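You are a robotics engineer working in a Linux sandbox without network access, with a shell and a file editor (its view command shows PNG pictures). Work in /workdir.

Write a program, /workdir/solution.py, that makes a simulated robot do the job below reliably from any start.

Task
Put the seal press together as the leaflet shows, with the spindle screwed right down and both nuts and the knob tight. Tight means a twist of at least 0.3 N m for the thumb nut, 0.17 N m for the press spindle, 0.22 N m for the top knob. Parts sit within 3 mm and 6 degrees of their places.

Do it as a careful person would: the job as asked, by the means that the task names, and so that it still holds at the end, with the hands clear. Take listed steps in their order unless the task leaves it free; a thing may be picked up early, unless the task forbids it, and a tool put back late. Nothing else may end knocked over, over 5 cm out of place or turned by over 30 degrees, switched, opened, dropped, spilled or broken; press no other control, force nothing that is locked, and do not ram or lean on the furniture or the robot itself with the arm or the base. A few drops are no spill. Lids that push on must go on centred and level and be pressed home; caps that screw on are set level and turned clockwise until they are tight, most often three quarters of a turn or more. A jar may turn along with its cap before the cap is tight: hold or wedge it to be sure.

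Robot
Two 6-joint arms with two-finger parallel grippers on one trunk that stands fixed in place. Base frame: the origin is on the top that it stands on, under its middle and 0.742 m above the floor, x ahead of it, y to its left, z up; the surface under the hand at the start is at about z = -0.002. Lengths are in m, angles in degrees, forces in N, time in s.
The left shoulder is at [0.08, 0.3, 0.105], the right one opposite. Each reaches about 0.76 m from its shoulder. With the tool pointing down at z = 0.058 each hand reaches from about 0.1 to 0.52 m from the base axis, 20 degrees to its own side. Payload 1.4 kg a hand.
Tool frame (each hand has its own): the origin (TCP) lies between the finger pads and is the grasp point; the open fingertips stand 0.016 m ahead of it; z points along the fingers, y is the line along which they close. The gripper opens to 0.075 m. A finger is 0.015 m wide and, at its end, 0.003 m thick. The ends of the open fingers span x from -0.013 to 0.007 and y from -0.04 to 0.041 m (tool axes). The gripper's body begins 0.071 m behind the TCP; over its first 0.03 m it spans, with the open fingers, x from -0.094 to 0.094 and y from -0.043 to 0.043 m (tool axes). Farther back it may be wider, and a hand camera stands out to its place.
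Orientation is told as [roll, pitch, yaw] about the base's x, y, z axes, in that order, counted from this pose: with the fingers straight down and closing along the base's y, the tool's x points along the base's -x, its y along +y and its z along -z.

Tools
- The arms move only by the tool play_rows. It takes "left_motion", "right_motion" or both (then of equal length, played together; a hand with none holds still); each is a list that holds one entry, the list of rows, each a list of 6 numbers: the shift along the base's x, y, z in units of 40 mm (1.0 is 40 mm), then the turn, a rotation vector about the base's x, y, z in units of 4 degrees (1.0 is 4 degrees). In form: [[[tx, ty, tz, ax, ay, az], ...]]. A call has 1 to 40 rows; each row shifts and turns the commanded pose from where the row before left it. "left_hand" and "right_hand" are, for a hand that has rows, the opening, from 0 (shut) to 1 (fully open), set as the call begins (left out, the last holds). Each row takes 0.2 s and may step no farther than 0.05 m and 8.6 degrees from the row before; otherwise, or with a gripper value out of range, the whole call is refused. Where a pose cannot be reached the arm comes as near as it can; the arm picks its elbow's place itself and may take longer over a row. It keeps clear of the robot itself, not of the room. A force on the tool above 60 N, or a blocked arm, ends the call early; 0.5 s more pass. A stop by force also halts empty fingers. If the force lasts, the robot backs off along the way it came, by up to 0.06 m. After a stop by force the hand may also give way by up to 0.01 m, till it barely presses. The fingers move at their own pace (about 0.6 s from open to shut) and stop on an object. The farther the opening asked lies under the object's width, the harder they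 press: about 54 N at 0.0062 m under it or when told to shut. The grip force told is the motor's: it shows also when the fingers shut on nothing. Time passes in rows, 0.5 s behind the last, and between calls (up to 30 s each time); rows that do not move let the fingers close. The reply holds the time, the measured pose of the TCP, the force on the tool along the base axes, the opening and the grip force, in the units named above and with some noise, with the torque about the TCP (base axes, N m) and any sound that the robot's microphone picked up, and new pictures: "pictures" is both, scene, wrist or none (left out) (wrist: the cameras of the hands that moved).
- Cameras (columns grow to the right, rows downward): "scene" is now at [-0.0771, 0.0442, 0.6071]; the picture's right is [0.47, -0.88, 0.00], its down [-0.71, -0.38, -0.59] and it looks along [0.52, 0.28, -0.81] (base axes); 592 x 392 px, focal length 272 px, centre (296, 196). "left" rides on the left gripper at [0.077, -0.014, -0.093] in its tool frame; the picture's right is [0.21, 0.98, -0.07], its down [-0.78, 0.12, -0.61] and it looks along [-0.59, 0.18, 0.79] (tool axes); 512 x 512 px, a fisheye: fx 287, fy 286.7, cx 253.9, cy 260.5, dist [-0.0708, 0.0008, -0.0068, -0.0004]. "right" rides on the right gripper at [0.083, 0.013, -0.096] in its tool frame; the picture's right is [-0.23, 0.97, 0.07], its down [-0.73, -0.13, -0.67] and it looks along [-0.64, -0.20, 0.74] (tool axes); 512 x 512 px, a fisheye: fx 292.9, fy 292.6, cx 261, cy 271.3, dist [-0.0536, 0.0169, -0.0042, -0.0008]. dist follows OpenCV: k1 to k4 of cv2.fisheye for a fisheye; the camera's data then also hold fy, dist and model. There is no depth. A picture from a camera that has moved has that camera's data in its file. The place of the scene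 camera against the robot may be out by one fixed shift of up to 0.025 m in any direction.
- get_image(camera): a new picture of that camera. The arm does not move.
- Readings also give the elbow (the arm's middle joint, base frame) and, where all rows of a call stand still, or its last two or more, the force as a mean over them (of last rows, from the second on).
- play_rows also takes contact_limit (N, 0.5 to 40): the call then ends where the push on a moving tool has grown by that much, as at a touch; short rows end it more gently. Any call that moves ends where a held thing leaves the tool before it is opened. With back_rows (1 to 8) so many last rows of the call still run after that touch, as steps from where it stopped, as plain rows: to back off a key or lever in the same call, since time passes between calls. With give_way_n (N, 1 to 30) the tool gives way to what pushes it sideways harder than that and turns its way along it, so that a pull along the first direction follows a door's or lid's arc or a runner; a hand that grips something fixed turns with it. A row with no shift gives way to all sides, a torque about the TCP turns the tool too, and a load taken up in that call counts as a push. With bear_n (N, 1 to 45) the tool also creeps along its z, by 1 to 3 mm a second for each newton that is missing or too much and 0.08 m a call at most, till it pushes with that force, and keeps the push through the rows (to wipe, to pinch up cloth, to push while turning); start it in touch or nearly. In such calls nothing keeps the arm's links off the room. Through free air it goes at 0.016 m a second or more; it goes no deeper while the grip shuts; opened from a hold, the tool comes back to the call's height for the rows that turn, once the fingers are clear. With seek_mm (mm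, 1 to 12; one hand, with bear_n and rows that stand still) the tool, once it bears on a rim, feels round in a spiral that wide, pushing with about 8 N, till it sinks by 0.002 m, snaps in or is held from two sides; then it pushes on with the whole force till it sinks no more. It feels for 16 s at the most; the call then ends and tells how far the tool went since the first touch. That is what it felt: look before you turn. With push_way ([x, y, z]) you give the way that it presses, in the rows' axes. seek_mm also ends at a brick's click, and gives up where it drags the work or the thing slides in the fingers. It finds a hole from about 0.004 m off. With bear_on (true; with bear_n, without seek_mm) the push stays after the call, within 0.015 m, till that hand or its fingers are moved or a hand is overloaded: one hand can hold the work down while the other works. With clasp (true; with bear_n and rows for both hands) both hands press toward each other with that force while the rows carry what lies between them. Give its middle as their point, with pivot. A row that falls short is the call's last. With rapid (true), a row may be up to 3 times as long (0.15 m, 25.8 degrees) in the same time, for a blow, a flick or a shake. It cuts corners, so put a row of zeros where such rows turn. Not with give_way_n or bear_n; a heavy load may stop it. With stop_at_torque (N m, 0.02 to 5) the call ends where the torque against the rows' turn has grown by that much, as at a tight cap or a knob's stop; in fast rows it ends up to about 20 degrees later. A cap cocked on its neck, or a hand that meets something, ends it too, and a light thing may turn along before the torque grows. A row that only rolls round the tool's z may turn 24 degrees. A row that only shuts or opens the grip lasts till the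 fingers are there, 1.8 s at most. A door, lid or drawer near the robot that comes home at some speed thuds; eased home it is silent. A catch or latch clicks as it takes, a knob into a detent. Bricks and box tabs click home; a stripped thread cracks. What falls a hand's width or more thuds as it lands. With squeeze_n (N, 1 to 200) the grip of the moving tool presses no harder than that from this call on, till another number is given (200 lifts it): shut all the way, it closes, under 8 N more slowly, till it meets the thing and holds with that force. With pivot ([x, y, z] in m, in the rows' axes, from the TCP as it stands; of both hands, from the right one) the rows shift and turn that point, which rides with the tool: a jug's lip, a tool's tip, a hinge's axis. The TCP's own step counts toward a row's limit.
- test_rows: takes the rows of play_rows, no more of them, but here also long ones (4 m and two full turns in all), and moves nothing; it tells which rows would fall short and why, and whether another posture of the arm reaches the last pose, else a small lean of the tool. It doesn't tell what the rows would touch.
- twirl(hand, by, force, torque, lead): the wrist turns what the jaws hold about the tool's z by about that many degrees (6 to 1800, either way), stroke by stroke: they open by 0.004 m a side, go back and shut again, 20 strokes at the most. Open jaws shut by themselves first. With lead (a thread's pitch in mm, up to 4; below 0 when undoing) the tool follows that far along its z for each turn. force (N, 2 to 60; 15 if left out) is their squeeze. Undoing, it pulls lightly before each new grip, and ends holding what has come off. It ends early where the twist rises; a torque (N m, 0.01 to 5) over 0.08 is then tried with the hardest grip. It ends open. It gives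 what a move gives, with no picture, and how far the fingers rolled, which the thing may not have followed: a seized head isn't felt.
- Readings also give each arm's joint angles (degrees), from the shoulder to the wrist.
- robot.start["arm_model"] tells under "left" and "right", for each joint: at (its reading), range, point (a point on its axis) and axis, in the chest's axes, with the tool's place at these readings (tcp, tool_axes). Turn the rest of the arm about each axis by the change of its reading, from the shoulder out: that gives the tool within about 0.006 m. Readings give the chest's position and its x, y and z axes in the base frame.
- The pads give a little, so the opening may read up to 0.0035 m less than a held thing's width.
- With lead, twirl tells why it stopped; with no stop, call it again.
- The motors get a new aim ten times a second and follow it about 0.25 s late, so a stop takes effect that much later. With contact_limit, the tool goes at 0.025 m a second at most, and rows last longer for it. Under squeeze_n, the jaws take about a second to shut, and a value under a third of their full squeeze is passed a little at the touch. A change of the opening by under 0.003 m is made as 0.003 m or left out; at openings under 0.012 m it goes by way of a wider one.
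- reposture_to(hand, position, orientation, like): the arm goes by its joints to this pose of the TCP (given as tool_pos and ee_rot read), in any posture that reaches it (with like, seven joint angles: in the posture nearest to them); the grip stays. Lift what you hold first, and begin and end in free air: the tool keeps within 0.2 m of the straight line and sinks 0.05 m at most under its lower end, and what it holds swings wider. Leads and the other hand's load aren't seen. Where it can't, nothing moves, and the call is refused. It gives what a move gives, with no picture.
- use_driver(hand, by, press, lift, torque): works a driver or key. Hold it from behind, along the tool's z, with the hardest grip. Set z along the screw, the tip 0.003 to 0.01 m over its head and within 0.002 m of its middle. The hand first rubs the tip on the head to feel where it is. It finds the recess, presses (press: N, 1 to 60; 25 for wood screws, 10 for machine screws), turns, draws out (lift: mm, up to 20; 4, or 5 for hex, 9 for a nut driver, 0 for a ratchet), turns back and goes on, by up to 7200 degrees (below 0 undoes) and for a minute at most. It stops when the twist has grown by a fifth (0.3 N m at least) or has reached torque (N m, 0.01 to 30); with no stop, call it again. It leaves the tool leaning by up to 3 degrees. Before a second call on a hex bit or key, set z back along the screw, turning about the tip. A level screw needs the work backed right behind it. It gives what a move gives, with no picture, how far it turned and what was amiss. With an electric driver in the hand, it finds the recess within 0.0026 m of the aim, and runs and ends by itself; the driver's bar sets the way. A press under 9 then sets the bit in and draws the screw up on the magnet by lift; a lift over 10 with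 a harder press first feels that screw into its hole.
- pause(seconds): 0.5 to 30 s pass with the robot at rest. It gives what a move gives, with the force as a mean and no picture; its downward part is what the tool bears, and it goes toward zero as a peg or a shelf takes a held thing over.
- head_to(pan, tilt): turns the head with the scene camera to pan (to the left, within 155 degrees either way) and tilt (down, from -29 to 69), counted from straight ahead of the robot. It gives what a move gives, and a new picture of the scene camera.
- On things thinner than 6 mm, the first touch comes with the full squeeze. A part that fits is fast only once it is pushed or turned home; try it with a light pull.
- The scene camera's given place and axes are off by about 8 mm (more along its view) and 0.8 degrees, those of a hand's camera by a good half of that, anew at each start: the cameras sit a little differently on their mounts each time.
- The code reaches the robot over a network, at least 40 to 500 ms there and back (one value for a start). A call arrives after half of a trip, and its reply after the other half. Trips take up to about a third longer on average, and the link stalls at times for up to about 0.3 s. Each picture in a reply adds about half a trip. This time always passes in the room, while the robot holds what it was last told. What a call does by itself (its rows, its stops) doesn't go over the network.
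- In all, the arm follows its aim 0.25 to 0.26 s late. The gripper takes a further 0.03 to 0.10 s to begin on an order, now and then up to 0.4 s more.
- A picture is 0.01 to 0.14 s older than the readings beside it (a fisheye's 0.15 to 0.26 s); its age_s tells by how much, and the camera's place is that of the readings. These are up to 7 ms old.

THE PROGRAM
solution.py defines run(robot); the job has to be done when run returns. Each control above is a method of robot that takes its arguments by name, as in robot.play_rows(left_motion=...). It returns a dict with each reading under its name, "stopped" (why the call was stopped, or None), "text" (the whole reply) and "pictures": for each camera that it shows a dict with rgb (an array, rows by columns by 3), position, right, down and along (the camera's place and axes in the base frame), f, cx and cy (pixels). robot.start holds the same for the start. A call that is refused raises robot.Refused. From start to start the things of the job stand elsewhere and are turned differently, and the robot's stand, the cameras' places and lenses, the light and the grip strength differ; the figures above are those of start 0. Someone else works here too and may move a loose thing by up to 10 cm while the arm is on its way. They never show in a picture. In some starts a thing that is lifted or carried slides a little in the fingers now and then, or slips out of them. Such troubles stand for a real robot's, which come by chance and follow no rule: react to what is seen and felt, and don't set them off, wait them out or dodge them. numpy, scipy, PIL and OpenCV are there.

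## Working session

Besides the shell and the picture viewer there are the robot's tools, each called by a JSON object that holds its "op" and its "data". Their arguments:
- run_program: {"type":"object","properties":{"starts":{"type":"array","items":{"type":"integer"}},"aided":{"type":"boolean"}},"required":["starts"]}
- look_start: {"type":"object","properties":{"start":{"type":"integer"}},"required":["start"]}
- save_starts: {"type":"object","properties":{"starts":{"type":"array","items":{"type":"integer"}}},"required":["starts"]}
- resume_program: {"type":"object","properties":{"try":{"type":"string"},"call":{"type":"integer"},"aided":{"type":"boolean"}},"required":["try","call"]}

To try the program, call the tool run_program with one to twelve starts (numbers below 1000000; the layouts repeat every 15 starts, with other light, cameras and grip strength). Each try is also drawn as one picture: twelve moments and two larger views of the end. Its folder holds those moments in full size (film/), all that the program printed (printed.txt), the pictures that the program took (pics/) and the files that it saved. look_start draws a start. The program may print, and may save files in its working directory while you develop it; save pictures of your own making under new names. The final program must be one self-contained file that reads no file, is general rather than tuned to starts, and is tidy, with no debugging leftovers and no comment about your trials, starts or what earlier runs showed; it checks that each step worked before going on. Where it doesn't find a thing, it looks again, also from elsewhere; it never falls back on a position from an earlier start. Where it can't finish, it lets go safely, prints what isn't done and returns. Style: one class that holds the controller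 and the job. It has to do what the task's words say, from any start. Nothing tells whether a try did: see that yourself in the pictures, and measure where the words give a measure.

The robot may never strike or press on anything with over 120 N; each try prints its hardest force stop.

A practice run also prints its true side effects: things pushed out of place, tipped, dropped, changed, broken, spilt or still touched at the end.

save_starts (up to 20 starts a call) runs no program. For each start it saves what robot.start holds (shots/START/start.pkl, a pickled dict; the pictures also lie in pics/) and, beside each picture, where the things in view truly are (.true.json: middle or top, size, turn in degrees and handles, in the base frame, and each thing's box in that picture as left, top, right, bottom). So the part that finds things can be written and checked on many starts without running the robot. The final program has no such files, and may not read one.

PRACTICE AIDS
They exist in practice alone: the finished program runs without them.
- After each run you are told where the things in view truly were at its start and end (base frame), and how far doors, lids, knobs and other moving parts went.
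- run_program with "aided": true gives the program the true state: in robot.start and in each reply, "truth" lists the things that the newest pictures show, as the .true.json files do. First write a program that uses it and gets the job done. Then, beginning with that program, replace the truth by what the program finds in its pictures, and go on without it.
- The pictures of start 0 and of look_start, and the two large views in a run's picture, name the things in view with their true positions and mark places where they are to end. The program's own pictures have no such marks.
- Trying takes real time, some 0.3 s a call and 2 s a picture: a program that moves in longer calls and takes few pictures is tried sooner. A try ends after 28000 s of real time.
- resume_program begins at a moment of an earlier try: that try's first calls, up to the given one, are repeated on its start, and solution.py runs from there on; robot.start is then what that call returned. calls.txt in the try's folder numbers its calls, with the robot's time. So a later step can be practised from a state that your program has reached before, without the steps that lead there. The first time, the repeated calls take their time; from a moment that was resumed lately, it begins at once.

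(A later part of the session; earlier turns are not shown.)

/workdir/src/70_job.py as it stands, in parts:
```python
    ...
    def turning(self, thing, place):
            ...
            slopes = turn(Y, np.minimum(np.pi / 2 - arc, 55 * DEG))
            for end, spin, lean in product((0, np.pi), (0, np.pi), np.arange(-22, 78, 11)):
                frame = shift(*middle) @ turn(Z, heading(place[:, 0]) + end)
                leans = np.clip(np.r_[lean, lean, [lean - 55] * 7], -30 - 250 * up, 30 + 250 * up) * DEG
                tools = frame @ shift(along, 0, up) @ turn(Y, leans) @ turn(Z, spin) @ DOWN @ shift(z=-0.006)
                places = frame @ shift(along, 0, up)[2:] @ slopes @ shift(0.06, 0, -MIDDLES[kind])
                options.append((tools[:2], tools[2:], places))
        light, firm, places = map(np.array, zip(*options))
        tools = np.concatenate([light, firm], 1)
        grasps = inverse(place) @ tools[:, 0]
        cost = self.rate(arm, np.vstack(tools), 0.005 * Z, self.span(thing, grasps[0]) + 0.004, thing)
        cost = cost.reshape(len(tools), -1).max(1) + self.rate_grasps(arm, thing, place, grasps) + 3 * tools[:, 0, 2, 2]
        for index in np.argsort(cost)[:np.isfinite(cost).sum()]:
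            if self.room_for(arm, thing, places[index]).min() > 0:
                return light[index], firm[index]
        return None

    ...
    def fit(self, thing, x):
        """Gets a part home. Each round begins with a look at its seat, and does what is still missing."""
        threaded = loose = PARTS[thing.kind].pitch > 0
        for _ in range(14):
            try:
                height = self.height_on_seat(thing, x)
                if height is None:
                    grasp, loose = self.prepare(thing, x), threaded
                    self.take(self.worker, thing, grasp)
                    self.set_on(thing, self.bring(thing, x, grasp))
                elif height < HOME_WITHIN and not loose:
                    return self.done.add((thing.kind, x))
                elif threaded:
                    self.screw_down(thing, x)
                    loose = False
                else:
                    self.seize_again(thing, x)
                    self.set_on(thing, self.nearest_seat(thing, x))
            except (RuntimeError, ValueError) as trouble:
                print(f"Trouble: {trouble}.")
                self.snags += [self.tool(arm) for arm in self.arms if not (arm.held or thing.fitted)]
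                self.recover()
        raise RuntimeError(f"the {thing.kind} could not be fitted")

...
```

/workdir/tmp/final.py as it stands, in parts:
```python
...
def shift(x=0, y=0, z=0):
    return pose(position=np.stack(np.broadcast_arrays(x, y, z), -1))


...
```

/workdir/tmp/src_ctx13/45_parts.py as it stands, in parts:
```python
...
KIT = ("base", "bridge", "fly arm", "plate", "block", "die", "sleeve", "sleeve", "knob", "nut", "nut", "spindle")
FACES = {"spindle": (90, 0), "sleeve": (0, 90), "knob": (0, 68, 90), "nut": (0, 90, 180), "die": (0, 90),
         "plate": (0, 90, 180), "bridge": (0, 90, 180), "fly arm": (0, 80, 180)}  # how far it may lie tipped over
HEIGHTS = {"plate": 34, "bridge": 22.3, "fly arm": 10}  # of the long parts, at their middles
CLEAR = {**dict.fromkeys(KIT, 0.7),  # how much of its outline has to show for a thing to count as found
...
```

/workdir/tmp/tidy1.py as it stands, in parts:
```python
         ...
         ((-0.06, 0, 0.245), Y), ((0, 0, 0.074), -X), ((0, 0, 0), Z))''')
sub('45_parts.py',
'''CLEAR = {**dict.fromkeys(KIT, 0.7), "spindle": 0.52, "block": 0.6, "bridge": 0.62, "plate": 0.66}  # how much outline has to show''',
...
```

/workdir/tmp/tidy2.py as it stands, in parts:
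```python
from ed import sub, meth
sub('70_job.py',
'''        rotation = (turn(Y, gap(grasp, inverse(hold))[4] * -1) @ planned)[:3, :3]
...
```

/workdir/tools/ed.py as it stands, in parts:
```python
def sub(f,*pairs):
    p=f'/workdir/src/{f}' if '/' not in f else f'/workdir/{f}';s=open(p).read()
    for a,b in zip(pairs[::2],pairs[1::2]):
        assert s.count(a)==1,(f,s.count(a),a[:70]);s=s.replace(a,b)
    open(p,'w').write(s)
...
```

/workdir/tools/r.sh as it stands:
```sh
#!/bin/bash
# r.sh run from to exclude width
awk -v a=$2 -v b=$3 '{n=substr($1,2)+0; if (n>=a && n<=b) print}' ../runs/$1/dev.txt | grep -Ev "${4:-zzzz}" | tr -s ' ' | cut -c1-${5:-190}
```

```bash
cd /workdir/tools && python3 - <<'E'
from ed import *
sub('70_job.py','tools = np.concatenate([light, firm], 1)','tools = np.concatenate([light, firm, firm[:, -1:] @ shift(z=-0.035)], 1)',
 'for _ in range(14):','for _ in range(20):')
sub('45_parts.py','''FACES = {"spindle": (90, 0), "sleeve": (0, 90), "knob": (0, 68, 90), "nut": (0, 90, 180), "die": (0, 90),
         "plate": (0, 90, 180), "bridge": (0, 90, 180), "fly arm": (0, 80, 180)}  # how far it may lie tipped over
''','''FACES = {"spindle": (90, 0), "sleeve": (0, 90), "knob": (0, 68, 90), "nut": (0, 90, 180), "die": (0, 90),
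         "plate": (0, 90, 180), "bridge": (0, 90, 180), "fly arm": (0, 80, 180, 106)}  # how far it may lie tipped over
''')
E
cd .. && ./build.sh && ls runs/043_start113/ | head -40; sed -n 900,906p runs/043_start113/calls.txt | cut -c1-150
```

```text
calls.txt
dev.txt
film
film.png
log.pkl
look_0003_look.pkl
look_0015_look.pkl
look_0049_look.pkl
look_0097_look.pkl
look_0172_look.pkl
look_0216_look.pkl
look_0293_look.pkl
look_0378_look.pkl
look_0398_look.pkl
look_0400_look.pkl
look_0413_look.pkl
look_0415_look.pkl
look_0441_look.pkl
look_0467_look.pkl
look_0487_look.pkl
look_0489_look.pkl
look_0491_look.pkl
look_0571_look.pkl
look_0599_look.pkl
look_0625_look.pkl
look_0707_look.pkl
look_0796_look.pkl
look_0822_look.pkl
look_0904_look.pkl
look_0906_look.pkl
look_0931_look.pkl
look_0980_look.pkl
look_0982_look.pkl
look_0984_look.pkl
look_0996_look.pkl
look_0998_look.pkl
look_1000_look.pkl
look_1005_look.pkl
look_1007_look.pkl
look_1009_look.pkl
900 1586.2 s play_rows
901 1587.4 s play_rows
902 1588.3 s play_rows
903 1590.5 s play_rows
904 1591.4 s play_rows
905 1618.7 s play_rows
906 1619.6 s play_rows
```

{"op": "resume_program", "data": {"try": "043_start113", "call": 902, "aided": true}}

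```text
start 113: the program ran to its end; ended at 2090 s after 207 calls; force stops 0; side effects: none; picture: runs/044_start113/film.png
truly, at the start (base frame, m): counter die middle [0.62, -0.306, -0.001], turned 92.0 degrees; spring sleeve middle [0.172, -0.124, 0.007], turned -172.0 degrees; spring sleeve middle [0.237, 0.183, 0.007], turned -78.0 degrees; die plate middle [0.255, 0.071, 0.007], turned 94.0 degrees; press bridge middle [0.412, -0.039, 0.001], turned 21.0 degrees; fly arm middle [0.64, -0.176, 0.003], turned 127.0 degrees; thumb nut middle [0.36, -0.267, -0.002], turned 170.0 degrees; thumb nut middle [0.333, -0.333, -0.002], turned 118.0 degrees; press spindle middle [0.487, -0.093, 0.027], turned 66.0 degrees; top knob middle [0.252, -0.24, 0.004], turned 144.0 degrees; spindle block middle [0.487, -0.093, 0.007], turned -25.0 degrees; leaflet middle [0.581, 0.097, 0.123], turned -42.0 degrees
truly, at the end (base frame, m): counter die middle [0.315, -0.121, 0.014], turned 127.0 degrees; spring sleeve middle [0.356, -0.161, 0.027], turned 110.0 degrees; spring sleeve middle [0.274, -0.08, 0.027], turned -93.0 degrees; die plate middle [0.315, -0.12, 0.045], turned -45.0 degrees; press bridge middle [0.316, -0.121, 0.079], turned -45.0 degrees; fly arm middle [0.316, -0.12, 0.121], turned 157.0 degrees; thumb nut middle [0.356, -0.161, 0.093], turned 147.0 degrees; thumb nut middle [0.274, -0.08, 0.093], turned 49.0 degrees; press spindle middle [0.316, -0.121, 0.093], turned 157.0 degrees; top knob middle [0.316, -0.121, 0.131], turned 97.0 degrees
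The seal press is put together.
```

```bash
cd /workdir/tools && ./r.sh 044_start113 0 140 "see |fingers \[|height_on_seat|not found|> |hover|pass_gate" 200 | head -50
```

```text
[0 1588s] resumed /workdir/runs/043_start113/mark_0902_recovered.pkl 0.00017320508075690068
[0 1588s] === MARK flyarm cpu 1 wall 0
[0 1588s] k 0.9228 table [-5.29] base [315.21 -119.25 -5.99] 135.28
[0 1588s] right off [0.19 -0.19 -0.08 -0.19 -1.29 0.46] shift [-1.74 2.94 1.44] give [0.02 -0. 0.43 0.77] play [-0.02 0.01 -0.03 0.01 0.05 -0. ] mount [1.02 6.65 -1.17 -0.27 0.24 0.28]
[2 1591s] FOUND fly arm True face 80 sc 0.82 col 0.86 len 552 chi 1 [483. -229. 7.] err [-0.8 -0.5 3.1] true [0.483 -0.233 0.005] yaw 169.0 tilt 80
[4 1625s] FOUND fly arm True face 80 sc 0.93 col 0.83 len 591 chi 1 [484. -228. 7.] err [-0.3 0.4 3.] true [0.483 -0.233 0.005] yaw 169.0 tilt 80
[4 1625s] < locate None w 75.1 F [6.1 0.3 0.9] M [0.04 0.07 -0.04] tcp [483.6 -227. 96.5] [0.483 -0.233 0.005] yaw 169.0 tilt 80
[4 1625s] < staging (right,[-1. 12.8 4.6],[411.3 -337.6 6.5]) w 75.1 F [6.1 0.3 0.9] M [0.04 0.07 -0.04] tcp [483.6 -227. 96.5] [0.483 -0.233 0.005] yaw 169.0 tilt 80
[15 1672s] < seize None w 9.2 F [-1.9 -0.6 0.7] M [0.01 -0.05 -0.05] tcp [483.4 -222.7 17.1] part [-208.3 -51.4 11.7] tilt [-31.5 46.5] yaw -145.7 [0.483 -0.234 0.005] yaw 170.0 tilt 79
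[17 1674s] < take None w 9.2 F [-1.1 -1.2 -5.3] M [0.02 -0.05 0.06] tcp [482.4 -216.7 47.4] part [-202.8 -55.4 45.9] tilt [-31.2 46.7] yaw -146.2 [0.483 -0.228 0.035] yaw 169.0 tilt 79
[27 1688s] < let_go None w 21.1 F [0.0 0.2 -2.3] M [0.1 -0.05 -0.02] tcp [415.3 -343.9 59.5]
[27 1688s] < put_down None w 21.1 F [0.0 0.2 -2.3] M [0.1 -0.05 -0.02] tcp [415.3 -343.9 59.5]
[29 1692s] FOUND fly arm True face 80 sc 0.85 col 0.70 len 545 chi 6 [416. -346. 7.] err [-1. -1. 2.8] true [0.419 -0.349 0.005] yaw -149.0 tilt 80
[29 1692s] < locate None w 75.1 F [0.6 0.1 0.8] M [-0.09 -0.03 0.04] tcp [415.1 -344.9 98.6] [0.419 -0.349 0.005] yaw -149.0 tilt 80
[49 1750s] < turn_over None w 17.0 F [3.6 0.1 -1.4] M [0.03 -0.02 0.03] tcp [383.9 -314.7 35.7] [0.405 -0.33 0.003] yaw -148.0 tilt 0
[79 1784s] FOUND fly arm True face 0 sc 0.97 col 0.67 len 553 chi 3 [404. -331. 3.] err [-1. -0.6 4.3] true [0.405 -0.33 0.003] yaw -148.0 tilt 0
[81 1816s] FOUND fly arm True face 0 sc 0.95 col 0.83 len 575 chi 2 [404. -330. 3.] err [-0.5 -0.3 4.5] true [0.405 -0.33 0.003] yaw -148.0 tilt 0
[81 1816s] < locate None w 75.1 F [4.7 -1.1 0.9] M [-0.07 0.06 -0.03] tcp [404.3 -329.9 91.1] [0.405 -0.33 0.003] yaw -148.0 tilt 0
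[81 1816s] < make_ready [-0. 0. 15.8] w 75.1 F [4.7 -1.1 0.9] M [-0.07 0.06 -0.03] tcp [404.3 -329.9 91.1] [0.405 -0.33 0.003] yaw -148.0 tilt 0
[98 1873s] < seize None w 23.7 F [-3.6 -0.8 2.4] M [0.1 0.02 0.01] tcp [404.5 -329.8 10.4] part [-229.3 95. 0.1] tilt [0.2 -0.5] yaw -104.2 [0.406 -0.331 0.003] yaw -148.0 tilt 0
[100 1876s] < take None w 23.7 F [-0.1 0.0 -5.0] M [-0.05 -0.03 0.02] tcp [405. -327.5 42.] part [-228.3 92.2 34.3] tilt [1.1 -0.3] yaw -104.0 [0.407 -0.328 0.034] yaw -149.0 tilt 0
[102 1881s] < bring [-0.9 0.1 117.1] w 23.7 F [-2.9 -1.2 -4.1] M [-0.01 -0.05 0.02] tcp [314.8 -122.6 156.] part [-1.8 2.9 158.] tilt [-0.2 -0.] yaw -157.2 [0.314 -0.123 0.148] yaw 158.0 tilt 1
[127 1910s] < push_home None w 23.7 F [4.8 1.4 6.4] M [-0.15 0.08 0.01] tcp [315.4 -118.9 128.1] part [0.5 -0.7 127.9] tilt [-0.2 0.7] yaw -158.2 [0.315 -0.12 0.121] yaw 157.0 tilt 1
[129 1914s] < let_go None w 35.5 F [-3.6 -2.7 -2.0] M [-0.04 -0.07 0.04] tcp [314.6 -117.5 160.3]
[129 1914s] < set_on None w 35.5 F [-3.6 -2.7 -2.0] M [-0.04 -0.07 0.04] tcp [314.6 -117.5 160.3] [0.316 -0.12 0.121] yaw 157.0 tilt 0
[131 1917s] === MARK knob cpu 161 wall 427
[131 1917s] k 0.9224 table [-5.38] base [315.16 -119.33 -6.08] 135.27
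[131 1917s] right off [0.18 -0.16 0.03 -0.2 -1.3 0.46] shift [-1.81 2.97 1.5] give [0.01 -0.02 0.51 1.63] play [-0.02 0.02 -0.02 0.01 0.04 0. ] mount [0.94 6.63 -1.02 -0.26 0.27 0.32]
[133 1921s] FOUND knob True face 0 sc 0.97 col 0.71 len 127 chi 0 [252. -239. 11.] err [-0.4 1.3 3.3] true [0.252 -0.24 0.004] yaw 144.0 tilt 0
[133 1921s] < locate None w 74.7 F [3.4 0.8 1.1] M [-0.07 0.02 -0.05] tcp [254.2 -238.4 99.6] [0.252 -0.24 0.004] yaw 144.0 tilt 0
[133 1921s] < make_ready [-1. -0.2 24.6] w 74.7 F [3.4 0.8 1.1] M [-0.07 0.02 -0.05] tcp [254.2 -238.4 99.6] [0.252 -0.24 0.004] yaw 144.0 tilt 0
```

```bash
cd /workdir && cat src/10_geometry.py src/30_fit.py src/35_detect.py; ./build.sh final; wc solution.py; python3 -m pyflakes solution.py 2>&1 | head; awk 'length>120' solution.py | wc -l; grep -n "open(\|truth\|pickle\|import" solution.py
```

```text
"""Puts the seal press together: counter die, sleeves, die plate, bridge, nuts, spindle, fly arm, knob.

Every thing is a few convex solids whose outline is fitted to the pictures. All fits feed one Kalman filter, which
estimates the arms' errors, the cameras' mounts, the size of the kit and the places of the things. The arm nearer to
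the base does the fitting; the other one only fetches what lies out of its reach. The arms are soft, so touch is read
mainly from how far the hand stays behind its aim. Lengths are in m and angles in radians unless told otherwise.
"""
from contextlib import suppress
from itertools import product
from types import SimpleNamespace as Record

import cv2
import numpy as np
from scipy.spatial import ConvexHull
from scipy.spatial.transform import Rotation

MM = 1e-3
DEG = np.pi / 180
HANDS = ("left", "right")
X, Y, Z = np.eye(3)


# ---------------------------------------------------------------- poses and cameras

def pose(rotation=np.eye(3), position=(0, 0, 0)):
    """Homogeneous transforms; like the other helpers here it also takes stacks."""
    rotation, position = np.asarray(rotation, float), np.asarray(position, float)
    result = np.zeros(np.broadcast_shapes(rotation.shape[:-2], position.shape[:-1]) + (4, 4))
    result[..., :3, :3], result[..., :3, 3], result[..., 3, 3] = rotation, position, 1
    return result


def shift(x=0, y=0, z=0):
    return pose(position=np.stack(np.broadcast_arrays(x, y, z), -1))


def turn(axis, angle=1.0):
    vectors = np.asarray(angle, float)[..., None] * axis
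    return pose(Rotation.from_rotvec(vectors.reshape(-1, 3)).as_matrix().reshape(vectors.shape + (3,)))


def inverse(frame):
    back = np.swapaxes(frame[..., :3, :3], -1, -2)
    return pose(back, -(back @ frame[..., :3, 3:])[..., 0])


def carry(frame, points):
    """Points given in a frame, in the axes in which that frame is given."""
    origin = frame[:3, 3] if frame.ndim == 2 else frame[..., None, :3, 3]
    return np.asarray(points, float) @ np.swapaxes(frame[..., :3, :3], -1, -2) + origin


def nudge(frame, step):
    return frame @ pose(position=step[..., :3]) @ turn(step[..., 3:])


def gap(first, second):
    """The step, in the first frame's axes, that nudges it onto the second."""
    change = inverse(first) @ second
    return np.concatenate([change[..., :3, 3], Rotation.from_matrix(change[..., :3, :3]).as_rotvec()], -1)


def norm(vectors):
    return np.sqrt((np.asarray(vectors) ** 2).sum(-1))


def unit(vectors):
    return vectors / (norm(vectors)[..., None] + 1e-15)


def heading(vector):
    return np.arctan2(vector[..., 1], vector[..., 0])


def wrap(angle, period=2 * np.pi):
    return (angle + period / 2) % period - period / 2


def rescaled(frame, factor):
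    return pose(frame[..., :3, :3], frame[..., :3, 3] * factor)


DOWN = turn(Y, np.pi)


def lens_gain(picture, angle):
    return np.polyval([*picture["dist"][::-1], 1], np.minimum(angle ** 2, 1.7))


def project(picture, points):
    """Pixels of points that are given in the camera's axes."""
    if picture.get("model") == "fisheye":
        radius = norm(points[..., :2]) + 1e-12
        angle = np.arctan2(radius, points[..., 2])
        gain = angle * lens_gain(picture, angle) / radius
    else:
        gain = 1 / np.maximum(points[..., 2], 0.02)
    focus = np.array([picture["f"], picture.get("fy", picture["f"])])
    return points[..., :2] * gain[..., None] * focus + [picture["cx"] - 0.5, picture["cy"] - 0.5]


def sight_lines(picture, pixels):
    """The ways, in the camera's axes, in which pixels look."""
    focus = np.array([picture["f"], picture.get("fy", picture["f"])])
    flat = (np.asarray(pixels, float) - [picture["cx"] - 0.5, picture["cy"] - 0.5]) / focus
    angle = np.arctan(norm(flat))
    if picture.get("model") == "fisheye":
        for _ in range(8):
            angle = norm(flat) / lens_gain(picture, angle)
    return np.concatenate([unit(flat) * np.sin(angle)[..., None], np.cos(angle)[..., None]], -1)


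def told_camera(picture):
    axes = np.array([picture["right"], picture["down"], picture["along"]]).T
    return pose(Rotation.from_matrix(axes).as_matrix(), picture["position"])


def told_tool(reply, hand):
    spin = Rotation.from_euler("xyz", reply[hand + "_ee_rot"], degrees=True)
    return pose(spin.as_matrix(), reply[hand + "_tool_pos"]) @ DOWN


def sample(image, pixels):
    pixels = np.asarray(pixels, np.float32)
    return cv2.remap(image, pixels[..., 0], pixels[..., 1], cv2.INTER_LINEAR, borderMode=cv2.BORDER_REPLICATE)


# ---------------------------------------------------------------- fitting outlines

def cast(shape, eye, ways):
    """How far each ray goes, and which solid it meets first (-1 for none)."""
    depth, which = np.full(len(ways), np.inf), np.full(len(ways), -1)
    for index, part in enumerate(shape):
        towards = part.middle - eye
        near = np.flatnonzero(towards @ towards - (ways @ towards) ** 2 < part.radius ** 2)
        if len(near):
            slope = ways[near] @ part.planes[:, :3].T + 1e-12
            reach = -(part.planes[:, :3] @ eye + part.planes[:, 3]) / slope
            enter = np.where(slope < 0, reach, 0).max(1)
            hit = (enter < np.where(slope > 0, reach, np.inf).min(1)) & (enter < depth[near])
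            depth[near[hit]], which[near[hit]] = enter[hit], index
    return depth, which


def outline(shape, eye, around=()):
    """Visible points where the paint changes, with the outline's run, its outward way and the contrast to expect."""
    rims = []
    for index, part in enumerate(shape):
        front = (part.planes[:, :3] @ eye + part.planes[:, 3] > 0)[part.faces]
        rim = front[:, 0] != front[:, 1]
        rims.append((part.points[rim], part.runs[rim], np.full(rim.sum(), index)))
    points, runs, owner = map(np.concatenate, zip(*rims))
    outward = unit(np.cross(runs, points - eye))
    outward *= np.sign(((points - np.array([part.middle for part in shape])[owner]) * outward).sum(1))[:, None]
    sights = np.vstack([points + 0.4 * MM * outward, points - 0.2 * MM * outward]) - eye
    depth, which = (values.reshape(2, -1) for values in cast([*shape, *around], eye, unit(sights)))
    paints = np.array([part.paint for part in [*shape, *around]] + [""])
    seen = (depth[0] > norm(points - eye) - 1.2 * MM) & (paints[which[0]] != paints[owner]) & (which[1] == owner)
    return points[seen], runs[seen], outward[seen], np.where(np.isin(paints[owner[seen]], PALE), 5, 9)


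def unshaded(colours, ground):
    """Stresses what a shadow on that ground can't explain."""
    ground = unit(ground)
    return 2.2 * colours - 1.4 * ground * (colours * ground).sum(-1, keepdims=True)


def find_edges(picture, marks, frame, reach, free):
    """For each point of an outline, the likeliest edge in the picture within reach (pixels)."""
    points, runs, outward, contrast = marks
    if len(points) < 6:
        return None
    pixels, ahead, beside = project(picture, carry(frame, [points, points + runs / 10, points + 0.1 * MM * outward]))
    along = unit(ahead - pixels)
    across = along[:, ::-1] * [1, -1]
    gain = ((beside - pixels) * across).sum(1) / (0.1 * MM)
    length = np.minimum(10 * norm(ahead - pixels), 4)
    keep = (sample(free, pixels[None])[0] > 0) & (length > 0.15)
    if keep.sum() < 6:
        return None
    shown = length[keep].sum() / length.sum()
    points, outward, contrast, pixels, along, across, gain, length = (
        values[keep] for values in (points, outward, contrast, pixels, along, across, gain, length))
    steps = np.arange(-np.ceil(reach) - 1.5, np.ceil(reach) + 1.6, 0.5)
    line = pixels[:, None] + steps[:, None] * across[:, None]
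    profile = sum(sample(picture["light"], line + side * along[:, None]) for side in (-1, 0, 1)) / 3
    behind = np.where(gain[:, None] > 0, profile[:, -4:].mean(1), profile[:, :4].mean(1))[:, None]
    slope = norm(unshaded(profile[:, 2:] - profile[:, :-2], behind))
    tone = unshaded(160 * np.sqrt(profile + 0.01), np.sqrt(behind + 0.01))
    peak = (slope[:, 1:-1] >= slope[:, :-2]) & (slope[:, 1:-1] > slope[:, 2:]) & (sample(free, line)[:, 2:-2] > 0)
    strength = norm(tone[:, 3:-1] - tone[:, 1:-3]) * peak
    steps = steps[2:-2]
    rows, best = np.arange(len(pixels)), (strength ** 0.7 * np.exp(-(steps / reach) ** 2)).argmax(1)
    before, top, after = (slope[rows, best + step] for step in range(3))
    offset = steps[best] + np.clip(0.25 * (before - after) / np.minimum(before - 2 * top + after, -1e-9), -0.25, 0.25)
    return Record(pixels=pixels, across=across, length=length, shown=shown, offset=offset,
                  weight=length * np.clip(strength[rows, best] / contrast - 0.35, 0, 1),
                  slopes=np.c_[outward, np.cross(points, outward)] * gain[:, None])


def fit_outline(picture, marks, start, prior, doubt, reaches, free):
    """Moves an outline onto the picture's edges. Poses are in the camera's axes; doubt is the prior's covariance.
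    The score is the share of the outline that shows; it has to show in every direction."""
    belief = np.linalg.inv(doubt)
    frame, edges = start, None
    for reach in reaches:
        edges = find_edges(picture, marks, frame, reach, free)
        if edges is None:
            return None
        pull = belief @ gap(prior, frame)
        edges.miss = edges.offset
        for width in np.linspace(reach / 2, max(reach / 6, 0.45), 5):
            weight = edges.weight / 3 / (1 + (edges.miss / width) ** 2 / 2) ** 2 / max(width, 1.0) ** 2
            edges.knowledge = edges.slopes.T @ (edges.slopes * weight[:, None])
            step = np.linalg.solve(edges.knowledge + belief, edges.slopes.T @ (weight * edges.offset) - pull)
            edges.miss = edges.offset - edges.slopes @ step
        frame = nudge(frame, step)
    edges.frame = frame
    edges.support = edges.weight * np.exp(-edges.miss ** 2 / 2)
    facing = (edges.across @ turn(Z, np.arange(12) * 15 * DEG)[:, :2, 0].T) ** 4
    weakest = ((edges.support @ facing + 2) / (edges.length @ facing + 2)).min()
    edges.score = min(edges.support.sum() / edges.length.sum(), 1.5 * weakest)
    return edges


def square_vote(picture, frame):
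    """A complex number whose angle is four times the turn of the spindle's square against that frame."""
    tone, square, vote = np.sqrt(picture["light"]), SHAPES["spindle"][2], 0
    for spin in np.arange(30) * 3 * DEG:
        turned = frame @ turn(Z, spin)
        eye = inverse(turned)[:3, 3]
        seen = cast(SHAPES["spindle"], eye, unit(square.points - eye))[0] > norm(square.points - eye) - 0.5 * MM
        pixels, ahead = project(picture, carry(turned, [square.points[seen], (square.points + square.runs)[seen]]))
        along = unit(ahead - pixels)[:, None]
        line = pixels[:, None] + np.arange(-2, 3)[:, None] * along[..., ::-1] * [1, -1]
        before, after = sample(tone, line - along), sample(tone, line + along)
        sharpness = norm(np.diff(before + after, axis=1)).max(1) - norm(after - before).max(1)
        vote += max(sharpness.mean(), 0) ** 2 * np.exp(4j * spin)
    return vote


def blot(mask, picture, shape, frame, rim=3):
    """Clears a shape, given in the camera's axes, and a rim round it out of a mask."""
    for part in shape:
        points = carry(frame, np.vstack([part.corners, part.points[::3]]))
        points = unit(points[points[:, 2] > 0.005])
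        if len(points) > 2:
            ring = points[cv2.convexHull(np.float32(points[:, :2] / points[:, 2:]), returnPoints=False).ravel()]
            ring = np.linspace(ring, np.roll(ring, -1, 0), 8, axis=1).reshape(-1, 3)
            pixels = [project(picture, ring).round().astype(np.int32)]
            cv2.polylines(cv2.fillPoly(mask, pixels, 0), pixels, True, 0, 2 * rim)
    return mask


# ---------------------------------------------------------------- colours

PAINTS = {  # logarithms of red to green, of green to blue and of brightness to the table's: their means and spreads
    "black": ((0.12, 0.05, -1.8), (0.2, 0.22, 0.75)), "hole": ((0.7, 0.1, -2), (1.5, 0.8, 0.9)),
    "green": ((-0.3, 0.24, -1.7), (0.25, 0.24, 0.7)), "brass": ((0.55, 1.25, -0.8), (0.3, 0.5, 0.75)),
    "copper": ((1.17, 0.75, -1.15), (0.32, 0.42, 0.7)), "red": ((1.6, 0.1, -1.15), (0.45, 0.45, 0.7)),
    "steel": ((0.1, 0.05, -0.5), (0.22, 0.25, 0.9)), "square": ((0.08, 0, -0.35), (0.22, 0.25, 0.9)),
    "thread": ((0.08, 0, -0.1), (0.22, 0.25, 0.9)), "polish": ((0.17, 0, 0), (0.3, 0.3, 0.7)),
    "wood": ((0.5, 0.85, -0.6), (0.22, 0.45, 0.7)),
}


def tints(light, ground):
    """The colours as PAINTS gives them; half of the table's own tint is taken for the camera's cast."""
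    light = light / np.sqrt(ground * ground.mean(-1, keepdims=True))
    red, green, blue = np.moveaxis(np.log(light + 0.03 + 0.03 * light.mean(-1, keepdims=True)), -1, 0)
    return np.stack([red - green, green - blue, (red + green + blue) / 3], -1)


def paint_maps(picture, table, span):
    """How much each pixel looks like each paint (and unlike the table within span pixels of it), and like a rim."""
    filled = np.where(table[..., None], picture["rgb"], np.median(picture["rgb"][table > 0], 0).astype(np.uint8))
    ground = (cv2.medianBlur(filled, 2 * min(int(span), 120) + 1) / np.float32(160)) ** 2.2 + 1e-3
    tint, width = tints(picture["light"], ground), max(int(span / 40), 1) * 2 + 1
    plain = np.exp(-norm((tint - tints(ground, ground)) / np.float32([0.25, 0.3, 0.6])) ** 2)
    rough = np.clip(norm(cv2.morphologyEx(tint, cv2.MORPH_GRADIENT, np.ones((width, width)))) / 0.6 - 0.1, 0.05, 1)
    odd = {"polish": 1 - 0.4 * plain, "steel": rough, "thread": rough, "square": rough}
    return {"rim": rough, **{paint: odd.get(paint, 1 - 0.9 * plain) * np.exp(-norm((tint - mean) / spread) ** 2 / 6)
                             for paint, (mean, spread) in zip(PAINTS, np.float32(list(PAINTS.values())))}}


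def top_points(shape, reach, count):
    """For each paint and for the rim, some points that show it from above within that reach of the origin."""
    grid = np.stack(np.meshgrid(np.arange(-114, 115, 2), np.arange(-48, 49, 2), 0), -1)[:, :, 0] * MM
    ways = unit(grid.reshape(-1, 3) - 10 * Z)
    depth, which = cast(shape, 10 * Z, ways)
    rim = cv2.erode(np.uint8(which >= 0).reshape(grid.shape[:2]), np.ones((3, 3))).ravel() == 0
    near = np.random.default_rng(0).permutation(np.flatnonzero((which >= 0) & (norm(grid).ravel() < reach)))
    points, paints = 10 * Z + ways[near] * depth[near, None], np.array([part.paint for part in shape])[which[near]]
    groups = {"rim": rim[near], **{paint: paints == paint for paint in np.unique(paints)}}
    return {paint: points[group][:count] for paint, group in groups.items() if group.any()}


def paint_shares(picture, maps, probes, frames):
    """How well each paint bears out each of these poses (in the camera's axes)."""
    return np.array([sample(maps[paint], project(picture, carry(frames, points))).mean(1)
                     for paint, points in probes.items()])


def leaflet_face(across, up):
    """Points of a leaflet of width 1, from the middle of its front edge."""
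    return np.stack([across, 0.36 * up, 0.015 + 0.617 * up], -1)


def find_leaflet(picture, frame):
    """Pose and width of the leaflet, a sheet with print up to its edges that stands behind that frame and faces it."""
    tone = np.log(picture["light"] + 0.02)
    paper = cv2.morphologyEx(tone, cv2.MORPH_CLOSE, np.ones((7, 7)))
    ink = np.float32((paper - tone).mean(2) > 0.15) * picture["free"]
    ink = np.minimum(4 * cv2.GaussianBlur(ink, (0, 0), 4), 1)
    run = np.linspace(-0.47, 0.47, 12)
    rim = np.vstack([np.c_[run, 0 * run + side][:, ::order] for side in (-0.5, 0.5) for order in (1, -1)])
    marks = leaflet_face(*np.vstack([rim * scale + [0, 0.5] for scale in (0.5, 0.8, 1.15, 0.985, 1.015)]).T)
    random, span = np.random.default_rng(0), np.array([0.3, 0.12, 15 * DEG, 0.07])
    guesses = random.uniform(-1, 1, (10000, 4))
    for spread in 0.15 * 0.8 ** np.arange(12):
        x, y, spin, width = ([0, 0.24, 0, 0.42] + span * guesses.clip(-1, 1)).T
        poses = shift(x, y) @ turn(Z, spin)
        pixels = project(picture, carry(frame @ poses, marks * width[:, None, None]))
        inks, tones = sample(ink, pixels).reshape(-1, 5, len(rim)), sample(paper, pixels).reshape(-1, 5, len(rim), 3)
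        edge = np.minimum(norm(tones[:, 3] - tones[:, 4]), 1) ** 0.5 * sample(picture["free"], pixels[:, -len(rim):])
        order = np.argsort(-(inks[:, 0] + inks[:, 1] - inks[:, 2] + 2 * edge).mean(1))[:100]
        guesses = np.vstack([guesses[order], guesses[order.repeat(20)] + spread * random.normal(size=(2000, 4))])
    return poses[order[0]], width[order[0]]
  1920  12889 107222 solution.py
python3.13: No module named pyflakes
0
8:from contextlib import suppress
9:from itertools import product
10:from types import SimpleNamespace as Record
12:import cv2
13:import numpy as np
14:from scipy.spatial import ConvexHull
15:from scipy.spatial.transform import Rotation
```

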